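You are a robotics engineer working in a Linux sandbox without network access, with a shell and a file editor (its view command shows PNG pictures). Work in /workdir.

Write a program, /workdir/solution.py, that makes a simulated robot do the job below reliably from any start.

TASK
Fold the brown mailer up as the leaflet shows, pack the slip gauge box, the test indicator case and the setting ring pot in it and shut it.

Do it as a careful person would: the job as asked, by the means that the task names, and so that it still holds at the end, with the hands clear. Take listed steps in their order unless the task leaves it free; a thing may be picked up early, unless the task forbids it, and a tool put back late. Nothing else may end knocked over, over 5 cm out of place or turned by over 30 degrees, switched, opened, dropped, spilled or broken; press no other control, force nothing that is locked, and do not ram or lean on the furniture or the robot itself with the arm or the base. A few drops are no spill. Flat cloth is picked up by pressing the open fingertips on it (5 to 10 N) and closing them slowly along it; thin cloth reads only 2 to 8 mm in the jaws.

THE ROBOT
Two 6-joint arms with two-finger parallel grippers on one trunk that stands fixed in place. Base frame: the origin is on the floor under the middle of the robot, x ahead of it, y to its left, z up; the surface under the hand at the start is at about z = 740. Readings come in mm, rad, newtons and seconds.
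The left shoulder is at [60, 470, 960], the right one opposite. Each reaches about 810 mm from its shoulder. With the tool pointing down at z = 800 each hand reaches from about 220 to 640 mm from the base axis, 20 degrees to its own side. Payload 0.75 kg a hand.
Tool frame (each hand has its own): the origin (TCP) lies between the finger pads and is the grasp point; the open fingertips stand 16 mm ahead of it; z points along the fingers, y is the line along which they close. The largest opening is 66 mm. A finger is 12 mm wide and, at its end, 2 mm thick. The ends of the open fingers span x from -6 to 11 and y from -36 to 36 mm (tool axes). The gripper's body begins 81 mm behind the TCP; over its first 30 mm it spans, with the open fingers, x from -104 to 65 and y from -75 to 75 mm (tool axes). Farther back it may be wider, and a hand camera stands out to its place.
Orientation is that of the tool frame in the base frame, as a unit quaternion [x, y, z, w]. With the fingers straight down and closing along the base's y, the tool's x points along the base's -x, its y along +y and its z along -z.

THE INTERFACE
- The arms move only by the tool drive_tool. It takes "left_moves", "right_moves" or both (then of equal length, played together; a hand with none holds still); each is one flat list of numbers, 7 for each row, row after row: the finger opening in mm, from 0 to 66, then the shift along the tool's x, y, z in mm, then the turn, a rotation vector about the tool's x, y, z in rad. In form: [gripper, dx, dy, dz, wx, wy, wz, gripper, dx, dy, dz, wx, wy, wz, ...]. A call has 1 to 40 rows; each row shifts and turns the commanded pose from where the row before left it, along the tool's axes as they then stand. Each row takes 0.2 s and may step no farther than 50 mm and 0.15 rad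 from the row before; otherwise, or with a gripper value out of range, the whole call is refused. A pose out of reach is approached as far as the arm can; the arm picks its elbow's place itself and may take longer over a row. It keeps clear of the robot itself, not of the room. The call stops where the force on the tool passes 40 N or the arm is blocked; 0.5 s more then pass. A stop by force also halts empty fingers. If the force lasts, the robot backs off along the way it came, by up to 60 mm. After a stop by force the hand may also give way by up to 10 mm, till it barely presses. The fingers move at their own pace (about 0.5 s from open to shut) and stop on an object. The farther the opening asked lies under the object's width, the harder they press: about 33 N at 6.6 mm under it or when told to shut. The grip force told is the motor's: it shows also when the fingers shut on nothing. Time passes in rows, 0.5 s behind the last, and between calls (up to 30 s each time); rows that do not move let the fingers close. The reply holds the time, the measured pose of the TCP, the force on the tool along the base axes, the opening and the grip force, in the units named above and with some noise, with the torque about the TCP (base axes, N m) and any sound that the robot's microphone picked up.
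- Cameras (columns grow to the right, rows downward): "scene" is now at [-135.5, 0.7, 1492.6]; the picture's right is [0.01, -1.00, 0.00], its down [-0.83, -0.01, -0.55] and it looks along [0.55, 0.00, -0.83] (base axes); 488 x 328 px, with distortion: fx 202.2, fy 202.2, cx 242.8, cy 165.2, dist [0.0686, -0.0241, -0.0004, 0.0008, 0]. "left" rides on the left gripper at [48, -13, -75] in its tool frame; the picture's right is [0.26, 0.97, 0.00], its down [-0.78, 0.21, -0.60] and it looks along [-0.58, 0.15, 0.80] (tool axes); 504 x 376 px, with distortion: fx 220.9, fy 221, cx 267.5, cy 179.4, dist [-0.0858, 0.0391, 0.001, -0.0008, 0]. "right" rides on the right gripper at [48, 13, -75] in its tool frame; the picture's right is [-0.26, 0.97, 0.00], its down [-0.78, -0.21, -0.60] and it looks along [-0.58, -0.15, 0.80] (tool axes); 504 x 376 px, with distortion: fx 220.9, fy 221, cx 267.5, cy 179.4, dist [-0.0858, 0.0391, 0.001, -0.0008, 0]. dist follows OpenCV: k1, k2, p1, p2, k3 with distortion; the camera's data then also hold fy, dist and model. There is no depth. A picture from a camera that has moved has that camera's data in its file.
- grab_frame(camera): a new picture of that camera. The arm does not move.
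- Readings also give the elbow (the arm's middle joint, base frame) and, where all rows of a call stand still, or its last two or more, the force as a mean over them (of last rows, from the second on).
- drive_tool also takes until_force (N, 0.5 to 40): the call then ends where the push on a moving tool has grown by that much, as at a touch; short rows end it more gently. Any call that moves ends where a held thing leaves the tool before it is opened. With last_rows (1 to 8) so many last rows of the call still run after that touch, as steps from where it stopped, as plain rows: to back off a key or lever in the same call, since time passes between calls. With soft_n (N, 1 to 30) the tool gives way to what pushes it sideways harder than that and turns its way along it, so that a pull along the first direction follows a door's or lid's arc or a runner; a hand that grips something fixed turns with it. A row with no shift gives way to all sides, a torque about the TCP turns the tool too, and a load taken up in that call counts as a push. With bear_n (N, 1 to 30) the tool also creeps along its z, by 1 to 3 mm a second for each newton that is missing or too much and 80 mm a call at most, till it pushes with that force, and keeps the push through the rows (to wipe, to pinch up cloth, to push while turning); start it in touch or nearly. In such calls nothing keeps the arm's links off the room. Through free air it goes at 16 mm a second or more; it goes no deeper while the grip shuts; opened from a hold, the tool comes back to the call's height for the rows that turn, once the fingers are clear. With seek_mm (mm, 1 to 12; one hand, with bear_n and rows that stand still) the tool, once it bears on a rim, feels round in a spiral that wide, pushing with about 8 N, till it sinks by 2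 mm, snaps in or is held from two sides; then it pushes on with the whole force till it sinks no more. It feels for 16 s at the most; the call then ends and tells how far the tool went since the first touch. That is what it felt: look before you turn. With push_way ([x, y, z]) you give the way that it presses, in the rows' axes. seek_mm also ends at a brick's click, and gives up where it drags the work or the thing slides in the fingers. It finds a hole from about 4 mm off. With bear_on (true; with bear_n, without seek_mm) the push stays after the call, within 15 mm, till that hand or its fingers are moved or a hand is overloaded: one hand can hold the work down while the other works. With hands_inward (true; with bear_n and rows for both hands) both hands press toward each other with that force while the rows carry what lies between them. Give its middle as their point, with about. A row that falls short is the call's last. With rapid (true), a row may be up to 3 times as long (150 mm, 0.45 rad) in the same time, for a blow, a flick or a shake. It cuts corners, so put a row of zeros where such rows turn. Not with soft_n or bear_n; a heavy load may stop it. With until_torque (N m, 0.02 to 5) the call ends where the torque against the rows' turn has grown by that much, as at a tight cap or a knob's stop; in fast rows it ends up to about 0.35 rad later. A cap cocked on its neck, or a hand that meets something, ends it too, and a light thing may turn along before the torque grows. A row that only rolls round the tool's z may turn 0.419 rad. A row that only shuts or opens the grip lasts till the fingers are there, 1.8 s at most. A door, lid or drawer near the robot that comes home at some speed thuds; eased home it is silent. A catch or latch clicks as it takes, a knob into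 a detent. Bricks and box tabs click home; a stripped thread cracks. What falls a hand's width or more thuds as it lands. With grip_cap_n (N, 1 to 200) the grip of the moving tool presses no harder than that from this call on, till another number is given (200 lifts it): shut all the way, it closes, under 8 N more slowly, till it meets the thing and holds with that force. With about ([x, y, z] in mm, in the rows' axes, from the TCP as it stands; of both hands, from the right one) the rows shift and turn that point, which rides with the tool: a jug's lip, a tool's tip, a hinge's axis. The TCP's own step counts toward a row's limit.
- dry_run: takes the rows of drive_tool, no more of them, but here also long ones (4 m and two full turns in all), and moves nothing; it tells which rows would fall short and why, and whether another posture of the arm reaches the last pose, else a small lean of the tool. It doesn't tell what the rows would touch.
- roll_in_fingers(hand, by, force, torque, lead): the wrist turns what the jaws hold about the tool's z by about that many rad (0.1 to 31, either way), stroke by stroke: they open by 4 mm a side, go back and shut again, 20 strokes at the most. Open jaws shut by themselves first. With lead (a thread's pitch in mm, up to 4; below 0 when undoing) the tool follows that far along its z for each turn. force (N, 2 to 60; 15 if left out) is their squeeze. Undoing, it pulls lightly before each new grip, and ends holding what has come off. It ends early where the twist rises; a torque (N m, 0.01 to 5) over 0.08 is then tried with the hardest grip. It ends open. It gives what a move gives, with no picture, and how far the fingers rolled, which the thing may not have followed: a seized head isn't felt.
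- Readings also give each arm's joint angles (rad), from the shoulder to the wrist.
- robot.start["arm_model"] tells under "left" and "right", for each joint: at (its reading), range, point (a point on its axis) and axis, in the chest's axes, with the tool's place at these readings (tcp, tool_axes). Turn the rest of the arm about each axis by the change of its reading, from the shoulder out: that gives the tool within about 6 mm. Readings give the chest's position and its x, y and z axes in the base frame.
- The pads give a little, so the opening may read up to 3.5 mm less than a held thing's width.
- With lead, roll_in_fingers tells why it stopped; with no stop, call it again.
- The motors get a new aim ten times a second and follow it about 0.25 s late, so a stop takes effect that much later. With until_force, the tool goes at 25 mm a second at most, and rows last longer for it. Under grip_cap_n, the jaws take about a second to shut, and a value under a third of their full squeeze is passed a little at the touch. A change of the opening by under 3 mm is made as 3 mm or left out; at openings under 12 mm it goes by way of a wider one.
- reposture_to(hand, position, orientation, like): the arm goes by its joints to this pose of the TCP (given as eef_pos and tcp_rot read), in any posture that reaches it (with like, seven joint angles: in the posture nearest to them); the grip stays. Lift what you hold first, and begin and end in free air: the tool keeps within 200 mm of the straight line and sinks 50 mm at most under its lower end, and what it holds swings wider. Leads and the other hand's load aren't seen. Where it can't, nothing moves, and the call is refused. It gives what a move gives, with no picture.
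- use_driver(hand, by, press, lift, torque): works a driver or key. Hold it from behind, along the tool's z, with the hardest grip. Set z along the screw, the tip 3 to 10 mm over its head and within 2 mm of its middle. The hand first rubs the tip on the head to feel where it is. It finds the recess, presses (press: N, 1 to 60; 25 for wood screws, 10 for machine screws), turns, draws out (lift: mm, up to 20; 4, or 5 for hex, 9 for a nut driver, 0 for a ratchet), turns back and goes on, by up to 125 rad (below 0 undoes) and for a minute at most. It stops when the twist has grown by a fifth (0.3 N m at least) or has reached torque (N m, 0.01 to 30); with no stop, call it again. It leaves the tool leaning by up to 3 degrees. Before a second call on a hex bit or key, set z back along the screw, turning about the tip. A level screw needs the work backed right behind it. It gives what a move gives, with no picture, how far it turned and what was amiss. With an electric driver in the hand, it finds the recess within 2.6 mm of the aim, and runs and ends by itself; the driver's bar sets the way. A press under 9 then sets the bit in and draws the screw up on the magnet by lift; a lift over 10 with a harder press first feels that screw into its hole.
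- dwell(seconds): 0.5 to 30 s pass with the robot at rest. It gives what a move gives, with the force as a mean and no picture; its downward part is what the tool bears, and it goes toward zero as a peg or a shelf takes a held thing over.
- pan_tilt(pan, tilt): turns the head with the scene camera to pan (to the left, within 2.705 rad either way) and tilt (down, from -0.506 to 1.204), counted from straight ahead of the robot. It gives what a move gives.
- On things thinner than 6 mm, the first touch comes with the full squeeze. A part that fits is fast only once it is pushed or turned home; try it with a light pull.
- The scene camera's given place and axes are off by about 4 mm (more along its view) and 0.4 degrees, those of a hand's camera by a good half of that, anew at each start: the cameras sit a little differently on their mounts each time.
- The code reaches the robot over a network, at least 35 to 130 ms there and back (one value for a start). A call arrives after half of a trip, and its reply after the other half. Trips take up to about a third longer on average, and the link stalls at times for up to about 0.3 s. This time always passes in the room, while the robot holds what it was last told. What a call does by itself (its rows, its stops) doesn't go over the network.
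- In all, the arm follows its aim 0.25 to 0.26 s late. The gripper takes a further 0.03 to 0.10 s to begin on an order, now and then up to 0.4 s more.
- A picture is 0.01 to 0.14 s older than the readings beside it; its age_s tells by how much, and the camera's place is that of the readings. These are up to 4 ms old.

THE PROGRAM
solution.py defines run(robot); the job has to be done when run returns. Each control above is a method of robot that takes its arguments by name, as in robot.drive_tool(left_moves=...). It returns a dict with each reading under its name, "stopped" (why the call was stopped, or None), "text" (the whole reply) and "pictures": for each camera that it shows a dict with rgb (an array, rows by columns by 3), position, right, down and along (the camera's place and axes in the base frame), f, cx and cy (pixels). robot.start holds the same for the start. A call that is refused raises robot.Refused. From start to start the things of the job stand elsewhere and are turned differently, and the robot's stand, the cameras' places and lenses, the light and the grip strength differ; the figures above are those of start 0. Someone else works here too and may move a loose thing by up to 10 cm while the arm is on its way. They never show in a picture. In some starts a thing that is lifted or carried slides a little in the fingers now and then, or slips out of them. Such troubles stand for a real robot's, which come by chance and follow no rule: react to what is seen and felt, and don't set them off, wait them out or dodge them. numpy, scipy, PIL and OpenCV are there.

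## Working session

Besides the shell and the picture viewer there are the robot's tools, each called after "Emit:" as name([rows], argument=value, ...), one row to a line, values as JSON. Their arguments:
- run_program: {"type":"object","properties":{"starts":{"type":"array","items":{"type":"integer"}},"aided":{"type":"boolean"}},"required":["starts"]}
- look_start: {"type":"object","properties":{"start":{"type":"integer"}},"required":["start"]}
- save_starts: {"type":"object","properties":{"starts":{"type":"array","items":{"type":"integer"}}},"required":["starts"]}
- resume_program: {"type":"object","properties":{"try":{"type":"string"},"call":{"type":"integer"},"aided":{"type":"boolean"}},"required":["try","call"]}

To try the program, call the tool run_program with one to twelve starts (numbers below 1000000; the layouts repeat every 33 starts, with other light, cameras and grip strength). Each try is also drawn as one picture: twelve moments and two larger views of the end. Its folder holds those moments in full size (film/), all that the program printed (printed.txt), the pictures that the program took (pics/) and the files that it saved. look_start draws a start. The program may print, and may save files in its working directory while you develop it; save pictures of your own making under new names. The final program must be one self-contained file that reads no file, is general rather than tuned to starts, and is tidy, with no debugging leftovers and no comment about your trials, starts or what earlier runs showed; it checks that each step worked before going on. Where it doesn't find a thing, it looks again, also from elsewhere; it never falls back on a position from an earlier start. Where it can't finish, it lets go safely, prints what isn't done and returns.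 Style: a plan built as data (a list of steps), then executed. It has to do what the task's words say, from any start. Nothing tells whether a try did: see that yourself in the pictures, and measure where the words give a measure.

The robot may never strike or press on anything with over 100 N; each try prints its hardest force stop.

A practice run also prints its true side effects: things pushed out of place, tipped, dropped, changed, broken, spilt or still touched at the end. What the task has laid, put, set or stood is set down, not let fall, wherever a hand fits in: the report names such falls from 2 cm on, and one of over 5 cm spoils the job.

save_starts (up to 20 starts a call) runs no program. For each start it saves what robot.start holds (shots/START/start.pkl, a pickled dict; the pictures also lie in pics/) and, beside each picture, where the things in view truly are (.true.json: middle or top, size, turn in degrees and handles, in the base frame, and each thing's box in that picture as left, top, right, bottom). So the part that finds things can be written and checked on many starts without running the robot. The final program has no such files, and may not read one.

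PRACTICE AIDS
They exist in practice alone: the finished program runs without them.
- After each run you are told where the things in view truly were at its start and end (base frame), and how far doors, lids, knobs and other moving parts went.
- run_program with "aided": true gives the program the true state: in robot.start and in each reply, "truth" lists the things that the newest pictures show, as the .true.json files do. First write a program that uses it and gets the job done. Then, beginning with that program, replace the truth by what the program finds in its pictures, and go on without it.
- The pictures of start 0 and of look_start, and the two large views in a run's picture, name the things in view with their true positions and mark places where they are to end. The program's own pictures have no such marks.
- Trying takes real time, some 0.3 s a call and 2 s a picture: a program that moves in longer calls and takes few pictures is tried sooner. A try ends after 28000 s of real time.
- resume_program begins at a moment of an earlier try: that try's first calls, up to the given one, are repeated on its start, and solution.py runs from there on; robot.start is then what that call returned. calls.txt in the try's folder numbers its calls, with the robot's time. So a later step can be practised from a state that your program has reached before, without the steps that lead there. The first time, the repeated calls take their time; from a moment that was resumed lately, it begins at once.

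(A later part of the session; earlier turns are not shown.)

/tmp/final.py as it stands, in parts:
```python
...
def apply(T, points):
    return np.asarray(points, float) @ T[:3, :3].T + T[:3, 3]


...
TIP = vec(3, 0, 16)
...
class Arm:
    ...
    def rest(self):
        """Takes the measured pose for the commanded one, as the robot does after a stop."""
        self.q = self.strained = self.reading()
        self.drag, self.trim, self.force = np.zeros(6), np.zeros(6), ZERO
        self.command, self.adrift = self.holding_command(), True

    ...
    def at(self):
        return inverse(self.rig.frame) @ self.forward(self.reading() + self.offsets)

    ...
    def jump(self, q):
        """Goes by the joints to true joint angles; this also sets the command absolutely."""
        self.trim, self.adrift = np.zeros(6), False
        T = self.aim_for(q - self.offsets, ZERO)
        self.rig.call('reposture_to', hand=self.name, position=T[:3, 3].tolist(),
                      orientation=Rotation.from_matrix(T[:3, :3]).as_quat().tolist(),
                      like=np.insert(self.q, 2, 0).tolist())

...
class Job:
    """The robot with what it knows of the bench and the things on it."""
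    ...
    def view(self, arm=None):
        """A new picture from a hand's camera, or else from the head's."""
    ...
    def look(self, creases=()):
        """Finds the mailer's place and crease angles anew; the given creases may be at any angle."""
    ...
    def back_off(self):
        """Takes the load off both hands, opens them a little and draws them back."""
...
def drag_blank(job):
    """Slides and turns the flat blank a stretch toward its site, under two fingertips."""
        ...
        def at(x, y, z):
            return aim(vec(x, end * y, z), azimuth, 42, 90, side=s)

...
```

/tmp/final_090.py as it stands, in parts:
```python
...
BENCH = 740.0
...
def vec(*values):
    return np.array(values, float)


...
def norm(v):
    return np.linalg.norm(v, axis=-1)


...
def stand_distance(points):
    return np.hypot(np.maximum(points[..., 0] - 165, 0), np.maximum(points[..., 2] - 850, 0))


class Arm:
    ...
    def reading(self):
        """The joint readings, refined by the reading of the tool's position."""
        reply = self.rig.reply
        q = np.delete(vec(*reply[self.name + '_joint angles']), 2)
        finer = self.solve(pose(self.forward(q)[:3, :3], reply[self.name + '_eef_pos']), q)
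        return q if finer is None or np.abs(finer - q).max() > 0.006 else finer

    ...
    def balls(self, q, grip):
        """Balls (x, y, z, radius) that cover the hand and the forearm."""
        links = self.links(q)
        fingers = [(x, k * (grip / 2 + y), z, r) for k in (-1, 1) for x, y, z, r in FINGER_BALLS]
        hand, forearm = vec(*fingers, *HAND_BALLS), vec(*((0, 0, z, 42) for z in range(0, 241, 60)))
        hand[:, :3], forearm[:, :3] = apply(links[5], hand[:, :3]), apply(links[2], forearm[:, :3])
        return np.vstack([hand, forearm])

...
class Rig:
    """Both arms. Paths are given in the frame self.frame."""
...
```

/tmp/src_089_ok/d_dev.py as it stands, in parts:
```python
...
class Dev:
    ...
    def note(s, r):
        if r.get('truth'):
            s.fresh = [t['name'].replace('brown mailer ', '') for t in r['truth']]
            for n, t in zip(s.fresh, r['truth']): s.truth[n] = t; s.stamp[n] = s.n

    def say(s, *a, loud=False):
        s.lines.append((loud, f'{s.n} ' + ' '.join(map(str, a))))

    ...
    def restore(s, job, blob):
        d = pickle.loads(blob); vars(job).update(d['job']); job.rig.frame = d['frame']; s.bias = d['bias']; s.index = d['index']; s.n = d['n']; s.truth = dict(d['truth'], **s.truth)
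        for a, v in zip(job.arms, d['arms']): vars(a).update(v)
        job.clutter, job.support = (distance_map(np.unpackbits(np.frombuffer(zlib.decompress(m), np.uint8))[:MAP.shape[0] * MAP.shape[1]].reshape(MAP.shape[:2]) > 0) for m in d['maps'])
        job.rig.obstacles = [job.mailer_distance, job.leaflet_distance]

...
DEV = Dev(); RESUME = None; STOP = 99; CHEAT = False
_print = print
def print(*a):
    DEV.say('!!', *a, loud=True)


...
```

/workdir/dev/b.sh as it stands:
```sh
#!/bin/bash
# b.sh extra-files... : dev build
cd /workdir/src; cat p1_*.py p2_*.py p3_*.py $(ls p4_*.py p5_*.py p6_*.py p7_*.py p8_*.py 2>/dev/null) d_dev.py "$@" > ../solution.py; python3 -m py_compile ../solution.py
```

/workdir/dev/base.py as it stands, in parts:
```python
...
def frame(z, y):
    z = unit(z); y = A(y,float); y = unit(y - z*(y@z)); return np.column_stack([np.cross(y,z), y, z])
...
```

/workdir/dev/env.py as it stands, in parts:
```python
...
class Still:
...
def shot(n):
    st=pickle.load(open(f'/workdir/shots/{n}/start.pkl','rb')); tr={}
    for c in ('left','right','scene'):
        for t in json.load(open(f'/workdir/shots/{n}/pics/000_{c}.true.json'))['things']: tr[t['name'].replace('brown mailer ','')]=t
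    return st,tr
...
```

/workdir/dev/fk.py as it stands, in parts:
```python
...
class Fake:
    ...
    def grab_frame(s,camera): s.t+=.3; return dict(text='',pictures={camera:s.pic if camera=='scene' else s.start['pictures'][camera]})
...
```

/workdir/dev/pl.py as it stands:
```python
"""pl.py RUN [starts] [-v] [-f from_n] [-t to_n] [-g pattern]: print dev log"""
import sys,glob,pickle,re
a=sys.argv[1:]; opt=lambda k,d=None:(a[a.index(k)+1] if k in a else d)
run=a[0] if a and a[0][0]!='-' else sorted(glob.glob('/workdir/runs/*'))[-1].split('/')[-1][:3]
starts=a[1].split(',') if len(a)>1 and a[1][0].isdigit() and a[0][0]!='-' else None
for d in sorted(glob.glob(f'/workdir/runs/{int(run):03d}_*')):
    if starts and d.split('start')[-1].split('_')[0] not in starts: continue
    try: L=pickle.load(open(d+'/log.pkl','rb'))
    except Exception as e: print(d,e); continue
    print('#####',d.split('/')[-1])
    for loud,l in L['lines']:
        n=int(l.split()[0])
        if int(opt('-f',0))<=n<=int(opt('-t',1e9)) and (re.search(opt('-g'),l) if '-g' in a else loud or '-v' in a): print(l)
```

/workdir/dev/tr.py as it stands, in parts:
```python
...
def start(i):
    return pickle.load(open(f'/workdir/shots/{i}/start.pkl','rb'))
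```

View /workdir/runs/090_start144/film.png

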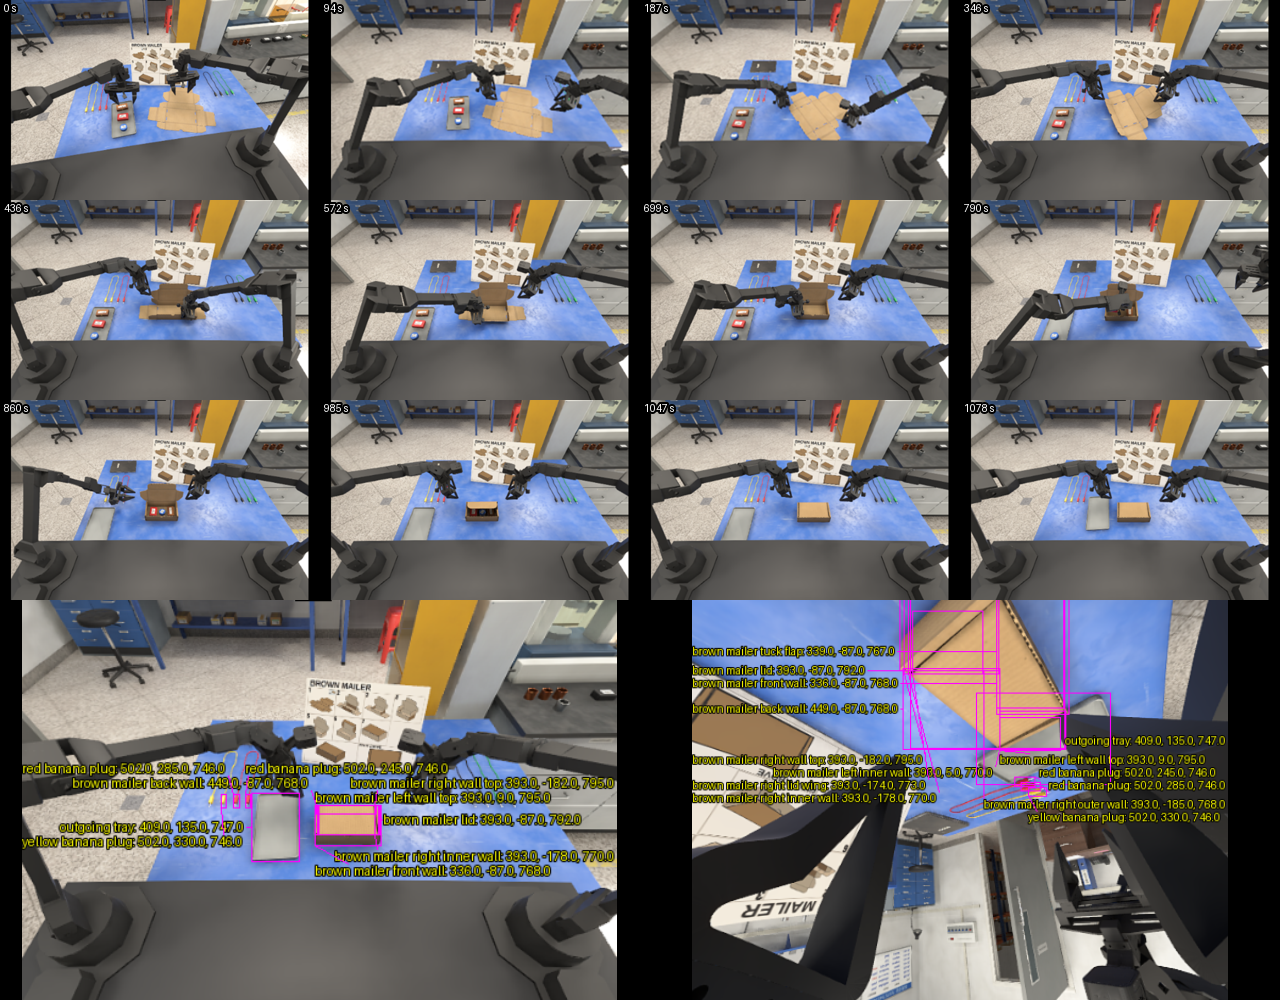

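```bash
cd /workdir && sed -n 60,125p runs/090_start144/calls.txt | cut -c1-230; echo ......; grep -n -i "stop" runs/090_start139/calls.txt | cut -c1-250; ls runs/090_start144/pics | head -80 | tr '\n' ' '; cat dev/env.py | head -60; cat dev/rs.py
```

```text
60 97.9 s grab_frame
61 98.0 s grab_frame
62 98.2 s grab_frame
63 100.7 s reposture_to
64 102.2 s reposture_to
65 103.3 s pan_tilt
66 105.0 s dwell
67 105.1 s grab_frame
68 110.6 s drive_tool
69 114.0 s drive_tool
70 115.2 s dwell
71 115.4 s grab_frame
72 115.5 s grab_frame
73 115.7 s grab_frame
74 121.0 s drive_tool
75 121.2 s grab_frame
76 125.2 s drive_tool
77 126.1 s drive_tool
78 127.3 s drive_tool
79 129.0 s drive_tool
80 137.6 s drive_tool
81 139.3 s drive_tool
82 140.9 s drive_tool
83 142.2 s drive_tool
84 144.9 s drive_tool
85 145.0 s grab_frame
86 150.1 s drive_tool
87 151.1 s drive_tool
88 152.2 s dwell
89 152.3 s grab_frame
90 152.5 s grab_frame
91 152.6 s grab_frame
92 155.7 s drive_tool
93 158.3 s drive_tool
94 158.4 s grab_frame
95 159.5 s drive_tool
96 161.0 s drive_tool
97 164.3 s drive_tool
98 165.9 s drive_tool
99 168.2 s drive_tool
100 170.4 s drive_tool
101 171.6 s dwell
102 171.7 s grab_frame
103 171.8 s grab_frame
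104 172.0 s grab_frame
105 174.5 s drive_tool
106 176.7 s drive_tool
107 176.8 s grab_frame
108 178.0 s drive_tool
109 179.4 s drive_tool
110 184.0 s drive_tool
111 185.5 s drive_tool
112 187.1 s drive_tool
113 188.6 s drive_tool
114 190.4 s drive_tool
115 192.7 s drive_tool
116 193.6 s reposture_to
117 195.2 s drive_tool
118 196.1 s reposture_to
119 197.3 s dwell
120 197.6 s grab_frame
121 197.8 s grab_frame
122 197.9 s grab_frame
123 200.8 s drive_tool
124 203.5 s drive_tool
125 203.6 s grab_frame
......
000_left.json 000_left.png 000_right.json 000_right.png 000_scene.json 000_scene.png 006_scene.json 006_scene.png 010_left.json 010_left.png 014_left.json 014_left.png 018_left.json 018_left.png 021_left.json 021_left.png 026_left.json 026_left.png 030_left.json 030_left.png 033_left.json 033_left.png 037_left.json 037_left.png 042_right.json 042_right.png 045_right.json 045_right.png 049_right.json 049_right.png 053_right.json 053_right.png 057_right.json 057_right.png 061_right.json 061_right.png 064_right.json 064_right.png 068_right.json 068_right.png 071_scene.json 071_scene.png 075_scene.json 075_scene.png 076_left.json 076_left.png 077_right.json 077_right.png 083_scene.json 083_scene.png 088_scene.json 088_scene.png 089_left.json 089_left.png 090_right.json 090_right.png 092_scene.json 092_scene.png 104_scene.json 104_scene.png 108_scene.json 108_scene.png 109_left.json 109_left.png 110_right.json 110_right.png 113_scene.json 113_scene.png 122_scene.json 122_scene.png 123_left.json 123_left.png 124_right.json 124_right.png 127_scene.json 127_scene.png 142_scene.json 142_scene.png 143_left.json 143_left.png """loads the src parts into the caller's namespace"""
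import glob,pickle,json,sys,time,os
_src=''.join(open(f).read() for f in sorted(glob.glob('/workdir/src/p[0-9]_*.py')))+open('/workdir/src/d_dev.py').read()
open('/tmp/_all.py','w').write(_src); exec(compile(_src,'/tmp/_all.py','exec')); print=_print
class Still:
    class Refused(Exception): pass
    def __init__(s,start): s.start=start
def shot(n):
    st=pickle.load(open(f'/workdir/shots/{n}/start.pkl','rb')); tr={}
    for c in ('left','right','scene'):
        for t in json.load(open(f'/workdir/shots/{n}/pics/000_{c}.true.json'))['things']: tr[t['name'].replace('brown mailer ','')]=t
    return st,tr
def runlog(name): return pickle.load(open(sorted(glob.glob(f'/workdir/runs/{name}'))[-1]+'/log.pkl','rb'))
def true_place(tr): t=tr['brown mailer']; return on_bench(*t['centre'][:2],t['yaw'])
def montage(ims,cols,path='/tmp/m.png',size=None):
    if size: ims=[cv2.resize(i,size,interpolation=cv2.INTER_AREA if size[0]<i.shape[1] else cv2.INTER_CUBIC) for i in ims]
    ims=list(ims)
    while len(ims)%cols: ims.append(ims[0]*0)
    cv2.imwrite(path,np.vstack([np.hstack(ims[i:i+cols]) for i in range(0,len(ims),cols)])[:,:,::-1])
def scene_pose(p): return pose(Rotation.from_matrix(np.c_[p['right'],p['down'],p['along']]).as_matrix(),p['position'])
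def draw(view,frames,camera=None,sc=2,card=False,rgb=None):
    c0=view.camera; view.camera=c0 if camera is None else camera
    im=np.uint8(np.clip(np.dstack([view.card*120+128]*3) if card else rgb,0,255)); im=cv2.resize(im,None,fx=sc,fy=sc,interpolation=cv2.INTER_CUBIC)
    ch,P,ac,bk=view.rim(frames)
    for (u,v),b in zip((view.pixels(P)+.5)*sc-.5,bk): cv2.circle(im,(int(u*16),int(v*16)),20,(0,255,0) if b else (255,0,0),-1,cv2.LINE_AA,4)
    view.camera=c0; return im
def plain(p): return cv2.undistort(p['rgb'],vec((p['f'],0,p['cx']),(0,p['fy'],p['cy']),(0,0,1)),vec(*p['dist']))
def reload_job(L,n):
    job=Job(Still(shot(6)[0])); DEV.restore(job,[s for s in L['snaps'] if s[0]<=n][-1][2]); return job
def hand_view(L,k,job):
    p=L['pics'][k]; arm=job.left if p['cam']=='left' else job.right
    r=[l for l in L['log'] if l[0]<p['n'] and 'left_eef_pos' in l[3]][-1][3]; job.rig.reply=r; arm.q=arm.reading()
    job.gains={p['cam']:gains_of(L,p['cam'])}; job.rig.call=lambda *a,**kw:dict(pictures={p['cam']:p}); return job.view(None if p['cam']=='scene' else arm)

WB=True
def gains_of(L,cam):
    if not WB: return np.float32([1,1,1])
    G=L.setdefault('G',{})
    if cam not in G: G[cam]=np.median([white_balance(p) for p in [p for p in L['pics'] if p['cam']==cam][:9]],0)
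    return G[cam]
"""rs.py RUNGLOB:n|title[:STOP] ... [CHEAT=..]: build solution.py that resumes at those snaps (keyed by robot time)"""
import sys,glob,pickle,zlib,base64,subprocess
R={}; extra=[]
for a in sys.argv[1:]:
    if '=' in a: extra.append(a); continue
    g,k,*stop=a.split(':'); d=sorted(glob.glob('/workdir/runs/'+g))[-1]; L=pickle.load(open(d+'/log.pkl','rb'))
    n,t,b=[s for s in L['snaps'] if (s[0]==int(k) if k.isdigit() else k in s[1])][-1 if k.isdigit() else 0]
    l=[l for l in L['log'] if l[0]<=n and 'time_s' in l[3]][-1]
    R[l[3]['time_s']]=(base64.b64encode(zlib.compress(b)),int(stop[0]) if stop else 99,l[0]); print(d.split('/')[-1],'call',l[0],t,l[3]['time_s'])
open('/tmp/extra.py','w').write(f"\nRESUME={R!r}\n"+''.join(x+'\n' for x in extra))
subprocess.run(['/workdir/dev/b.sh','/tmp/extra.py'])
```

```bash
cd /workdir && ls runs/090_start144/film; python3 - <<'E'
import cv2,numpy as np,glob
d='runs/090_start144/pics/'
fs=['108_scene','113_scene','122_scene','127_scene','142_scene','144_right']
ims=[cv2.imread(d+f+'.png') for f in fs]
out=[]
for f,i in zip(fs,ims):
    if 'scene' in f: i=i[60:260,120:420]
    i=cv2.resize(i,(600,400),interpolation=cv2.INTER_CUBIC); cv2.putText(i,f,(5,20),0,.7,(0,255,255),2); out.append(i)
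cv2.imwrite('/tmp/m.png',np.vstack([np.hstack(out[:3]),np.hstack(out[3:])]))
E
```

```text
00_0s.png
01_94s.png
02_187s.png
03_346s.png
04_436s.png
05_572s.png
06_699s.png
07_790s.png
08_860s.png
09_985s.png
10_1047s.png
11_1078s.png
```

View /tmp/m.png

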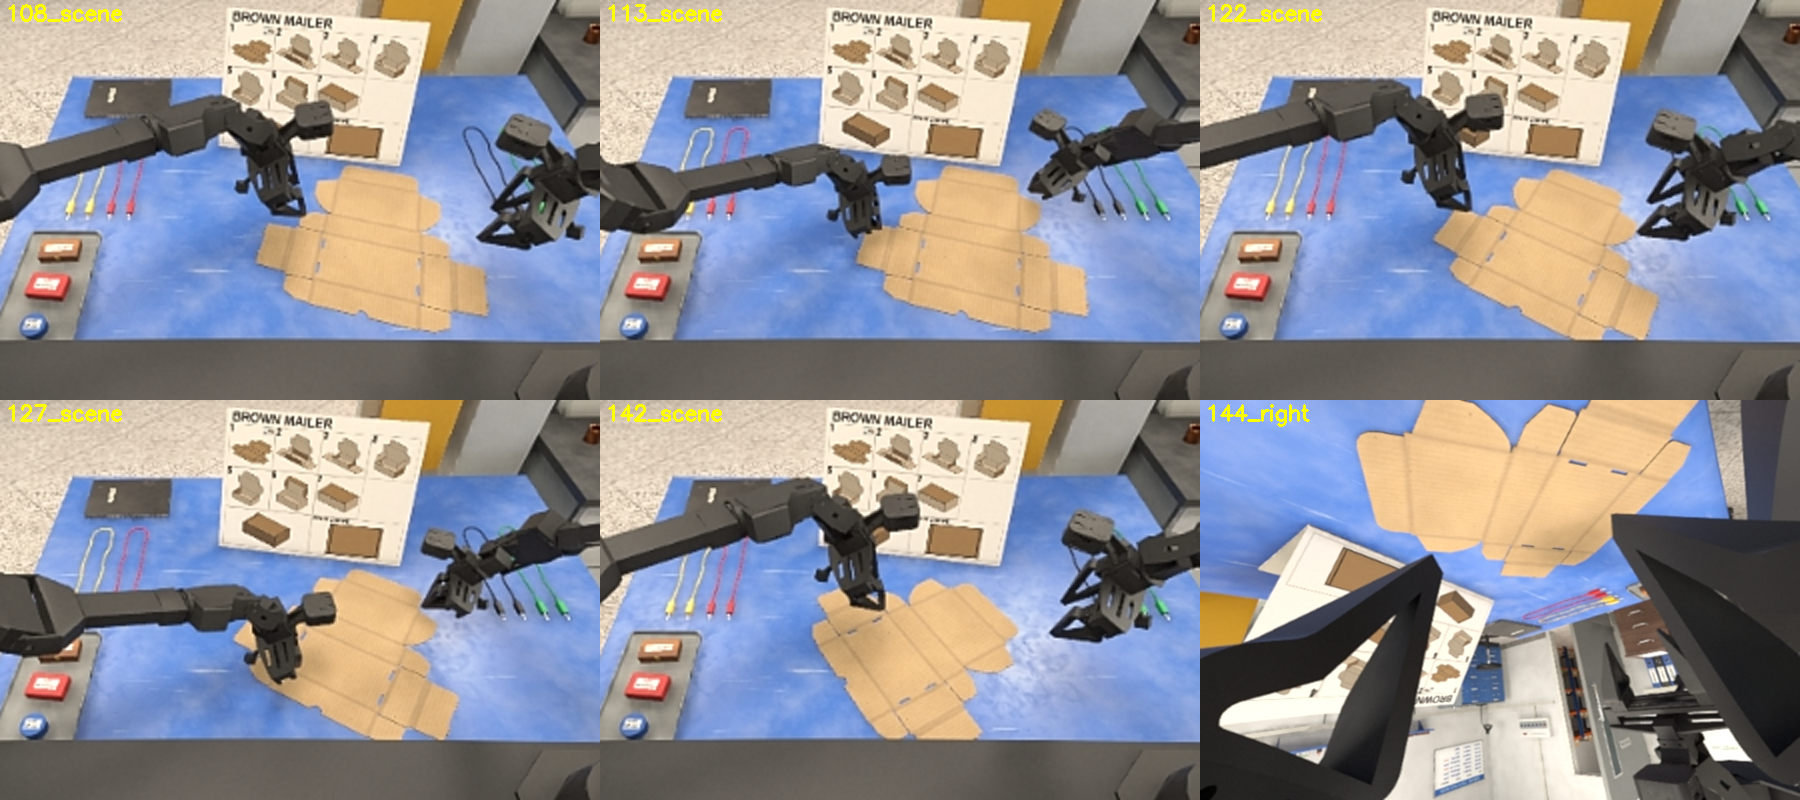

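```bash
cd /workdir && cat > solution.py <<'E'
import pickle
def run(robot):
    s=robot.start
    print(s['text'][:2500])
    pics={c:robot.grab_frame(camera=c)['pictures'][c] for c in ('scene','left','right')}
    pickle.dump((dict(s),pics),open('probe.pkl','wb'))
E
sed -n 150,215p runs/090_start139/calls.txt | awk '{printf "%s:%s:%s ", $1,$2,substr($4,1,4)}'
```

```text
150:225.6:grab 151:228.7:driv 152:229.8:dwel 153:229.8:grab 154:235.1:driv 155:236.2:dwel 156:236.2:grab 157:240.9:driv 158:241.9:dwel 159:242.0:grab 160:244.7:driv 161:245.7:dwel 162:245.8:grab 163:248.4:driv 164:249.5:dwel 165:249.5:grab 166:251.8:driv 167:253.6:grab 168:254.4:driv 169:255.2:driv 170:256.3:dwel 171:256.3:grab 172:256.4:grab 173:256.4:grab 174:258.1:driv 175:262.7:driv 176:262.8:grab 177:263.8:driv 178:265.8:driv 179:267.5:driv 180:269.3:driv 181:272.7:driv 182:274.7:driv 183:276.2:driv 184:277.6:driv 185:279.2:driv 186:282.2:driv 187:283.5:driv 188:284.9:driv 189:286.5:driv 190:291.1:driv 191:291.8:repo 192:294.0:driv 193:294.8:repo 194:295.8:dwel 195:295.9:grab 196:296.0:grab 197:296.0:grab 198:298.6:driv 199:303.1:driv 200:303.2:grab 201:304.2:driv 202:306.2:driv 203:306.2:grab 204:306.3:grab 205:310.2:driv 206:312.0:driv 207:314.0:driv 208:315.6:driv 209:318.6:driv 210:320.8:driv 211:322.3:driv 212:323.5:driv 213:325.1:driv 214:329.2:driv 215:330.3:dwel 
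```

Emit:
resume_program(try="090_start144", call=110)

```text
start 144: the program ran to its end; ended at 185 s after 3 calls; force stops 1, the hardest at 80 N; side effects: parcel tray was pushed out of place; picture: runs/091_start144/film.png
truly, at the start (base frame, mm): brown mailer middle [368.0, -233.0, 741.0], turned -105.0 degrees; slip gauge box middle [490.0, 138.0, 754.0], turned -82.0 degrees; brown mailer inside top [372.0, -234.0, 743.0], turned -105.0 degrees; test indicator case middle [410.0, 133.0, 754.0], turned -91.0 degrees; setting ring pot middle [332.0, 128.0, 754.0], turned -86.0 degrees; outgoing tray middle [410.0, 133.0, 747.0], turned -86.0 degrees; brown mailer front wall middle [288.0, -212.0, 741.0], turned to 0.0 degrees (shut 90.0, open 0.0); brown mailer back wall middle [448.0, -255.0, 741.0], turned to -0.0 degrees (shut 90.0, open 0.0); brown mailer left outer wall middle [401.0, -113.0, 741.0], turned to -0.0 degrees (shut 90.0, open 0.0); brown mailer left front ear middle [321.0, -97.0, 741.0], turned to -0.0 degrees (shut 90.0, open 0.0); brown mailer left wall top middle [409.0, -84.0, 741.0], turned to 0.0 degrees (shut 90.0, open 0.0); brown mailer left back ear middle [478.0, -139.0, 741.0], turned to 0.0 degrees (shut 90.0, open 0.0); brown mailer left inner wall middle [416.0, -56.0, 741.0], turned to 0.0 degrees (shut 90.0, open 0.0); brown mailer right outer wall middle [335.0, -354.0, 741.0], turned to -0.0 degrees (shut 90.0, open 0.0); brown mailer right front ear middle [258.0, -327.0, 741.0], turned to -0.0 degrees (shut 90.0, open 0.0); brown mailer right back ear middle [415.0, -370.0, 741.0], turned to 0.0 degrees (shut 90.0, open 0.0)
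truly, at the end (base frame, mm): brown mailer middle [387.0, -85.0, 742.0], turned -149.0 degrees; slip gauge box middle [396.0, 359.0, 754.0], turned -87.0 degrees; brown mailer inside top [389.0, -88.0, 743.0], turned -149.0 degrees; test indicator case middle [316.0, 360.0, 754.0], turned -96.0 degrees; setting ring pot middle [238.0, 362.0, 754.0], turned -91.0 degrees; brown mailer left front ear middle [449.0, 46.0, 742.0], turned to 0.0 degrees (shut 90.0, open 0.0); brown mailer right lid wing middle [380.0, -282.0, 742.0], turned to 0.0 degrees (shut 90.0, open 0.0); brown mailer right back ear middle [325.0, -216.0, 742.0], turned to 0.0 degrees (shut 90.0, open 0.0); brown mailer front wall middle [345.0, -14.0, 742.0], turned to -0.0 degrees (shut 90.0, open 0.0); brown mailer left outer wall middle [495.0, -21.0, 742.0], turned to 0.0 degrees (shut 90.0, open 0.0); brown mailer left wall top middle [520.0, -6.0, 742.0], turned to -0.0 degrees (shut 90.0, open 0.0); brown mailer left inner wall middle [546.0, 9.0, 742.0], turned to 0.0 degrees (shut 90.0, open 0.0); brown mailer right outer wall middle [279.0, -148.0, 742.0], turned to -0.0 degrees (shut 90.0, open 0.0); brown mailer right wall top middle [254.0, -164.0, 742.0], turned to 0.0 degrees (shut 90.0, open 0.0); brown mailer right inner wall middle [228.0, -178.0, 742.0], turned to 0.0 degrees (shut 90.0, open 0.0); brown mailer lid middle [470.0, -227.0, 742.0], turned to 0.0 degrees (shut 90.0, open 0.0)
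truly, parts that move: brown mailer front wall turns from 90 (shut) to 0 (open) degrees: 0 at the start, 0 to 0 on the way, -0 at the end; brown mailer back wall turns from 90 (shut) to 0 (open) degrees: -0 at the start, -0 to -0 on the way, -0 at the end; brown mailer left outer wall turns from 90 (shut) to 0 (open) degrees: -0 at the start, -0 to -0 on the way, 0 at the end; brown mailer left front ear turns from 90 (shut) to 0 (open) degrees: -0 at the start, -0 to -0 on the way, 0 at the end; brown mailer left wall top turns from 90 (shut) to 0 (open) degrees: 0 at the start, 0 to 0 on the way, -0 at the end; brown mailer left back ear turns from 90 (shut) to 0 (open) degrees: 0 at the start, 0 to 0 on the way, 0 at the end; brown mailer left inner wall turns from 90 (shut) to 0 (open) degrees: 0 at the start, 0 to 0.1 on the way, 0 at the end; brown mailer right outer wall turns from 90 (shut) to 0 (open) degrees: -0 at the start, -0 to -0 on the way, -0 at the end
time_s: 184.0
left_eef_pos: [416.5, 30.3, 759.6]
left_tcp_rot: [0.621, 0.747, -0.146, 0.189]
left_wrist_force: [-1.1, 1.6, 0.6]
left_wrist_torque: [0.0, 0.03, 0.01]
left_grip_width: 0.0
left_gripper_force: 25.4
left_joint angles: [0.805, 0.789, 0.0, 1.477, 0.513, 0.513, -0.988]
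left_elbow: [237.0, 286.0, 1129.0]
right_eef_pos: [333.4, -270.6, 757.0]
right_tcp_rot: [-0.518, 0.826, 0.123, 0.186]
right_wrist_force: [-16.4, -17.6, 26.4]
right_wrist_torque: [-0.32, 0.25, -0.07]
right_grip_width: 0.0
right_gripper_force: 0.0
right_joint angles: [0.468, 0.368, 0.0, 2.424, 1.604, 0.276, -2.208]
right_elbow: [205.9, -395.9, 1218.9]
left joints allow a turn about the tool's z of: [2.094, -4.014]
right joints allow a turn about the tool's z of: [5.236, -0.873]
chest position: [-0.6, -0.2, 960.1]
chest axes: [[1.0, 0.0, 0.0006], [0.0, 1.0, 0.0001], [-0.0006, -0.0001, 1.0]]
head pan, tilt: [0.002, 0.878]
stops so far: 1, the hardest at 80 N
stopped in row 20 (right hand): the force on the tool passed its limit at 80 N (the readings are from after the stop); the commanded pose is now the measured one
```

```bash
cd /workdir && cp /tmp/final_090.py solution.py && ls runs/091_start144 && python3 - <<'E'
import cv2,numpy as np,pickle,json
s,p=pickle.load(open('runs/091_start144/probe.pkl','rb'))
a=cv2.resize(p['scene']['rgb'][90:250,200:440],None,fx=4,fy=4,interpolation=cv2.INTER_CUBIC)
b=cv2.resize(p['right']['rgb'],(858,640))
cv2.imwrite('/tmp/m.png',np.hstack([a,b])[:,:,::-1])
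E
cat > /tmp/t.py <<'E'
exec(open('/workdir/dev/env.py').read())
s,p=pickle.load(open('/workdir/runs/091_start144/probe.pkl','rb'))
rig=Rig(Still(s)); a=rig.right; q=a.reading(); B=a.balls(q,0)
print(np.round(q,2)); print(np.c_[B, stand_distance(B[:,:3])-B[:,3], B[:,2]-B[:,3]-BENCH])
E
python3 /tmp/t.py
```

```text
calls.txt
film
film.png
pics
printed.txt
probe.pkl
solution.py
[ 0.5  0.4  2.4  1.6  0.3 -2.2]
[[ 335.8 -269.9  746.7    6.   164.8    0.7]
 [ 337.7 -275.6  762.3   11.   161.7   11.3]
 [ 339.1 -284.8  783.    18.   156.1   25. ]
 [ 338.5 -296.   811.3   25.   148.5   46.3]
 [ 332.2 -268.2  746.7    6.   161.2    0.7]
 [ 326.9 -270.4  762.5   11.   150.9   11.5]
 [ 319.3 -275.3  783.2   18.   136.3   25.2]
 [ 311.5 -283.   811.6   25.   121.5   46.6]
 [ 363.1 -326.5  846.    34.   164.1   72. ]
 [ 333.3 -312.3  846.4   34.   134.3   72.4]
 [ 302.7 -297.6  846.7   34.   103.7   72.7]
 [ 272.9 -283.3  847.1   34.    73.9   73.1]
 [ 338.5 -263.7  905.4   42.   140.1  123.4]
 [ 300.6 -340.6  820.8   33.   102.6   47.8]
 [ 309.3 -324.   878.6   46.   101.1   92.6]
 [ 299.4 -345.8  928.2   46.   109.5  142.2]
 [ 205.7 -396.2 1218.6   42.   328.8  436.6]
 [ 224.1 -386.9 1162.3   42.   275.8  380.3]
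 [ 242.5 -377.6 1105.9   42.   225.4  323.9]
 [ 260.9 -368.2 1049.6   42.   179.4  267.6]
 [ 279.3 -358.9  993.2   42.   141.2  211.2]]
```

View /tmp/m.png

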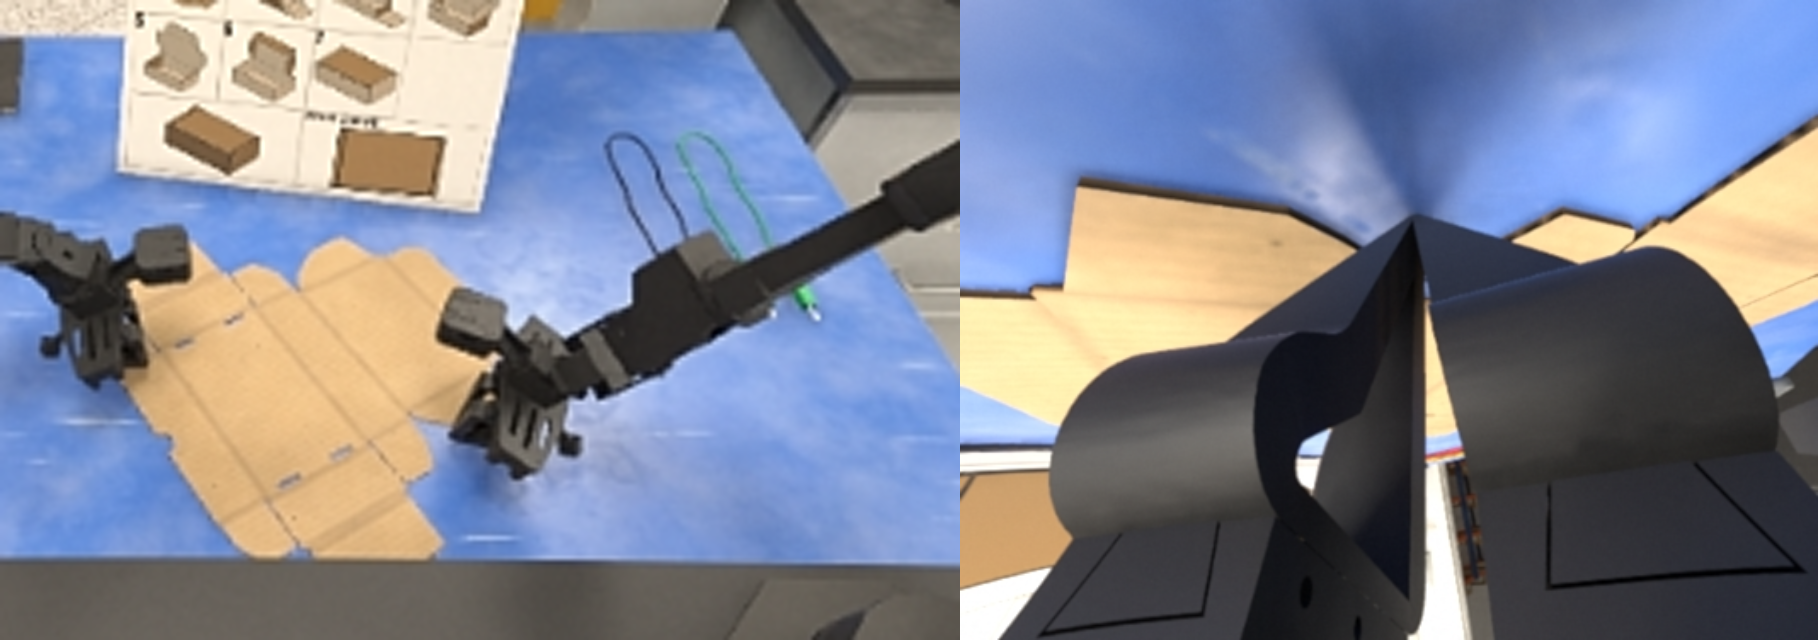

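```bash
cd /workdir && echo "STOP=5" > /tmp/extra.py && dev/b.sh /tmp/extra.py && tail -2 solution.py
```

```text
        DEV.say('real %.0f s, cpu %.0f s, pics %d' % (time.time() - DEV.t0, time.process_time(), len(DEV.pics)), loud=True); DEV.save()
STOP=5
```

Emit:
run_program(starts=[144])

```text
start 144: the program ran to its end; ended at 209 s after 130 calls; force stops 0; side effects: parcel tray was pushed out of place; picture: runs/092_start144/film.png
truly, at the start (base frame, mm): brown mailer middle [368.0, -233.0, 741.0], turned -105.0 degrees; slip gauge box middle [490.0, 138.0, 754.0], turned -82.0 degrees; brown mailer inside top [372.0, -234.0, 743.0], turned -105.0 degrees; test indicator case middle [410.0, 133.0, 754.0], turned -91.0 degrees; setting ring pot middle [332.0, 128.0, 754.0], turned -86.0 degrees; outgoing tray middle [410.0, 133.0, 747.0], turned -86.0 degrees; brown mailer front wall middle [288.0, -212.0, 741.0], turned to 0.0 degrees (shut 90.0, open 0.0); brown mailer back wall middle [448.0, -255.0, 741.0], turned to -0.0 degrees (shut 90.0, open 0.0); brown mailer left outer wall middle [401.0, -113.0, 741.0], turned to -0.0 degrees (shut 90.0, open 0.0); brown mailer left front ear middle [321.0, -97.0, 741.0], turned to -0.0 degrees (shut 90.0, open 0.0); brown mailer left wall top middle [409.0, -84.0, 741.0], turned to 0.0 degrees (shut 90.0, open 0.0); brown mailer left back ear middle [478.0, -139.0, 741.0], turned to 0.0 degrees (shut 90.0, open 0.0); brown mailer left inner wall middle [416.0, -56.0, 741.0], turned to 0.0 degrees (shut 90.0, open 0.0); brown mailer right outer wall middle [335.0, -354.0, 741.0], turned to -0.0 degrees (shut 90.0, open 0.0); brown mailer right front ear middle [258.0, -327.0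, 741.0], turned to -0.0 degrees (shut 90.0, open 0.0); brown mailer right back ear middle [415.0, -370.0, 741.0], turned to 0.0 degrees (shut 90.0, open 0.0)
truly, at the end (base frame, mm): brown mailer middle [400.0, -33.0, 742.0], turned -159.0 degrees; slip gauge box middle [392.0, 357.0, 754.0], turned -88.0 degrees; brown mailer inside top [401.0, -37.0, 743.0], turned -159.0 degrees; test indicator case middle [312.0, 359.0, 754.0], turned -97.0 degrees; setting ring pot middle [234.0, 362.0, 754.0], turned -92.0 degrees; brown mailer front wall middle [370.0, 44.0, 741.0], turned to 0.0 degrees (shut 90.0, open 0.0); brown mailer right back ear middle [318.0, -152.0, 742.0], turned to 0.1 degrees (shut 90.0, open 0.0); brown mailer right lid wing middle [361.0, -226.0, 742.0], turned to 0.0 degrees (shut 90.0, open 0.0); brown mailer back wall middle [430.0, -111.0, 742.0], turned to -0.0 degrees (shut 90.0, open 0.0); brown mailer lid middle [459.0, -186.0, 741.0], turned to 0.0 degrees (shut 90.0, open 0.0); brown mailer left front ear middle [482.0, 86.0, 741.0], turned to -0.0 degrees (shut 90.0, open 0.0); brown mailer right outer wall middle [283.0, -78.0, 742.0], turned to 0.0 degrees (shut 90.0, open 0.0); brown mailer right wall top middle [256.0, -89.0, 742.0], turned to 0.0 degrees (shut 90.0, open 0.0); brown mailer right front ear middle [259.0, 0.0, 742.0], turned to 0.0 degrees (shut 90.0, open 0.0); brown mailer right inner wall middle [228.0, -100.0, 742.0], turned to 0.0 degrees (shut 90.0, open 0.0); brown mailer tuck flap middle [488.0, -259.0, 742.0], turned to 0.0 degrees (shut 90.0, open 0.0)
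truly, parts that move: brown mailer front wall turns from 90 (shut) to 0 (open) degrees: 0 at the start, 0 to 0 on the way, 0 at the end; brown mailer back wall turns from 90 (shut) to 0 (open) degrees: -0 at the start, -0 to -0 on the way, -0 at the end; brown mailer left outer wall turns from 90 (shut) to 0 (open) degrees: -0 at the start, -0 to -0 on the way, 0 at the end; brown mailer left front ear turns from 90 (shut) to 0 (open) degrees: -0 at the start, -0 to -0 on the way, -0 at the end; brown mailer left wall top turns from 90 (shut) to 0 (open) degrees: 0 at the start, 0 to 0 on the way, -0 at the end; brown mailer left back ear turns from 90 (shut) to 0 (open) degrees: 0 at the start, 0 to 0 on the way, 0 at the end; brown mailer left inner wall turns from 90 (shut) to 0 (open) degrees: 0 at the start, 0 to 0.1 on the way, 0 at the end; brown mailer right outer wall turns from 90 (shut) to 0 (open) degrees: -0 at the start, -0 to -0 on the way, 0 at the end
```

```bash
cd /workdir && cp /tmp/final_090.py solution.py && python3 dev/pl.py 092 -v -f 85 | cut -c1-170 | head -30; cat > /tmp/t.py <<'E'
exec(open('/workdir/dev/env.py').read())
rig=Rig(Still(shot(6)[0])); rows=[]
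for d in sorted(glob.glob('/workdir/runs/08[479]_*')+glob.glob('/workdir/runs/092*')):
    L=pickle.load(open(d+'/log.pkl','rb')); log={l[0]:l for l in L['log']}
    for _,line in L['lines']:
        if ' dragged ' in line:
            n=int(line.split()[0]); r0,r1=log[n-1][3],log[n][3]
            for h in ('left','right'):
                if h+'_moves' in log[n][2]:
                    rows.append((norm(vec(*r1[h+'_wrist_force'])),d[-12:],n,h,len(log[n][2][h+'_moves'])//7,np.round(r0[h+'_joint angles'][4:],2).tolist(),np.round(r1[h+'_joint angles'][4:],2).tolist(),r1[h+'_wrist_force'],round(r1[h+'_eef_pos'][2]-r0[h+'_eef_pos'][2],1)))
rows.sort(key=lambda r:-r[0]); print(len(rows))
for r in rows[:14]: print('%.0f'%r[0],*r[1:])
print('small q5')
for r in sorted(rows,key=lambda r:min(abs(r[5][1]),abs(r[6][1])))[:14]: print('%.0f'%r[0],*r[1:])
E
python3 /tmp/t.py
```

```text
##### 092_start144
85 tray [305.3 362.3  -1.5] 0.66 None
91 look [ 361.5 -236.7 -105.1] err [-0.2 -0.2 -0. ] [97. 90. 86.]  | err 
91 == slide the blank between the hands  t=150
94 glance [ 1.4  0.  -0.1] [97.] 269 true [0. 0. 0.]
97  dragged r 72,113,7 e-1,3,1 F-1,1,-2 g0.0 box0,0,0 tNone 
104 look [ 361.4 -182.8 -120.1] err [  0.3 -21.2   5.7] [97. 93. 86.]  | err 
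104 == slide the blank between the hands 1 t=170
107 glance [ 0.6 -0.  -0.1] [95.] 226 true [0. 0. 0.]
110  dragged r 14,59,5 e3,4,-1 F2,0,14 g0.0 box0,0,-0 tNone 
117 look [ 388.2  -56.6 -148.1] err [-13.8 -30.6  15.9] [96. 94. 92.]  | err 
117 == slide the blank between the hands 2 t=191
120 glance [-0.   1.4 -0.1] [96.] 239 true [0. 0. 0.]
123  dragged r 31,207,5 e1,1,-1 F0,-0,0 g0.0 box0,0,-0 tNone 
130 look [ 394.4  -36.1 -158.7] err [ 1.1 -6.9  2.6] [96. 91. 93.]  | err 
130 !! The mailer is folded, packed and shut.
130 real 210 s, cpu 7 s, pics 42
166
20 084_start102 92 right 17 [0.66, 0.2, -1.22] [0.84, 0.01, -0.93] [-2.3, -7.3, 18.3] 3.0
19 087_start112 109 right 30 [0.77, 0.59, -1.92] [1.04, 0.28, -1.69] [-2.6, -7.8, 17.4] 3.2
19 089_start132 92 right 13 [0.99, 0.47, -1.68] [0.74, 0.43, -1.19] [-3.6, -5.9, 17.3] -1.6
18 089_start124 80 right 16 [0.93, 0.49, -1.63] [0.73, 0.39, -1.11] [-6.9, -5.2, 16.1] -1.4
18 087_start111 110 right 20 [0.99, 0.45, -1.87] [1.45, 0.21, -1.94] [-3.8, -4.8, 17.2] 0.3
17 089_start130 96 right 13 [1.8, 0.35, -2.61] [1.44, 0.29, -2.12] [-1.7, -1.4, 16.5] -1.2
16 087_start120 121 left 23 [0.32, 0.57, -0.56] [0.64, 0.55, -1.16] [-3.4, 4.0, 15.0] 1.6
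16 084_start103 122 left 11 [0.64, 0.53, -1.06] [0.61, 0.6, -1.08] [-3.7, 3.2, 15.1] 0.3
16 084_start105 107 left 26 [0.1, 0.6, -0.26] [0.25, 0.76, -0.58] [-5.2, 3.9, 14.4] 0.5
16 089_start124 93 left 27 [0.12, 0.64, -0.31] [0.32, 0.69, -0.71] [-3.9, 5.3, 14.2] 1.3
15 084_start102 79 right 16 [1.27, 0.37, -2.11] [1.0, 0.22, -1.38] [-2.3, -3.1, 15.0] 4.1
15 089_start130 109 right 19 [1.84, 0.36, -2.66] [1.03, 0.3, -1.65] [-1.7, -1.4, 15.2] -2.2
15 084_start100 111 left 25 [0.29, 0.53, -0.56] [0.44, 0.81, -1.02] [-6.9, 5.1, 12.5] -1.8
15 084_start108 109 left 11 [0.59, 0.47, -1.06] [0.56, 0.53, -1.05] [0.2, 1.7, 15.0] 0.1
small q5
20 084_start102 92 right 17 [0.66, 0.2, -1.22] [0.84, 0.01, -0.93] [-2.3, -7.3, 18.3] 3.0
1 089_start126 96 right 7 [1.0, 0.18, -1.68] [1.02, 0.1, -1.42] [0.0, 0.6, 0.5] 1.9
13 087_start113 96 left 25 [-0.14, 0.11, 0.09] [0.11, 0.66, -0.34] [-3.1, 3.4, 12.5] -1.2
2 087_start117 94 right 15 [0.29, 0.33, -0.73] [-0.02, 0.12, -0.02] [1.3, 0.4, -1.5] 0.7
2 084_start100 98 right 5 [0.64, 0.22, -1.14] [0.76, 0.14, -1.17] [1.8, -0.5, -0.7] 0.7
2 087_start114 106 right 17 [0.95, 0.32, -1.6] [1.48, 0.15, -1.91] [1.2, 1.3, 0.0] 0.1
3 087_start114 93 right 20 [0.55, 0.46, -1.12] [1.13, 0.16, -1.54] [1.6, 1.6, 1.8] -0.1
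2 087_start112 96 right 11 [0.26, 0.34, -0.83] [0.27, 0.16, -0.61] [1.2, 0.7, -1.5] 1.1
2 087_start119 96 right 19 [0.66, 0.44, -1.25] [1.23, 0.18, -1.61] [1.6, 0.3, -1.7] 1.4
2 089_start122 96 right 24 [0.4, 0.45, -0.94] [0.17, 0.18, -0.22] [-1.7, -1.5, -0.1] 1.0
14 089_start123 96 left 25 [-0.13, 0.2, 0.18] [0.16, 0.68, -0.32] [-5.3, 3.5, 12.7] -0.2
13 089_start128 96 left 21 [-0.13, 0.2, 0.09] [0.12, 0.68, -0.38] [-3.1, 3.3, 12.4] -1.7
13 089_start125 96 right 23 [0.92, 0.43, -1.6] [1.27, 0.2, -1.64] [-1.2, -3.2, 12.5] -1.0
18 087_start111 110 right 20 [0.99, 0.45, -1.87] [1.45, 0.21, -1.94] [-3.8, -4.8, 17.2] 0.3
```

```bash
cd /workdir && cat > /tmp/mk.py <<'E'
import sys,pickle,zlib,base64,subprocess
L=pickle.load(open('/workdir/runs/092_start144/log.pkl','rb'))
b=[s for s in L['snaps'] if s[0]==104][-1][2]
open('/tmp/extra.py','w').write(f"""
BLOB={base64.b64encode(zlib.compress(b))!r}
OPT={sys.argv[1]}
def _run(robot):
    robot.start['pictures']=dict(robot.start.get('pictures') or {{}})
    job=Job(robot); DEV.note(robot.start); DEV.restore(job,zlib.decompress(base64.b64decode(BLOB))); DEV.rig=job.rig
    for a in job.arms:
        a.rest(); a.jump(a.q+a.offsets)
    job.look()
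    plain=Rig.call
    def call(rig,name,**k):
        n=len(k.get('right_moves',[]))//7
        if name=='drive_tool' and n>=14 and k['right_moves'][0]==0 and rig.right.at[2,3]<30:
            DEV.say('DRAG rows',n,'goal',apply(rig.frame@rig.right.goal,TIP),loud=True)
            c=OPT.get('chunk',40); m=OPT.get('slow',1)
            k={{h:np.repeat(np.reshape(v,(-1,7))*np.r_[1,[1/m]*6],m,0).ravel().tolist() for h,v in k.items()}}
            for i in range(0,n*m,c):
                r=plain(rig,name,**{{h:v[7*i:7*(i+c)] for h,v in k.items()}},**OPT.get('more',{{}}))
                DEV.say(i,r['time_s'],*[(r[h+'_eef_pos'],r[h+'_wrist_force']) for h in ('left','right')],r['right_joint angles'][4:],r['stopped'],loud=True)
                if r['stopped']: break
            job.view(job.right); job.view()
            return r
        return plain(rig,name,**k)
    Rig.call=call
    try: drag_blank(job)
    except Setback as e: print(e); job.back_off()
    DEV.say('planned',job.place,loud=True)
    job.look(); DEV.say('is',job.place,loud=True)
_save=DEV.save
def save():
    _save()
    for loud,l in DEV.lines: _print(l[:260])
DEV.save=save
""")
subprocess.run(['/workdir/dev/b.sh','/tmp/extra.py'])
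E
python3 /tmp/mk.py "dict()"
```

```text
(no output)
```

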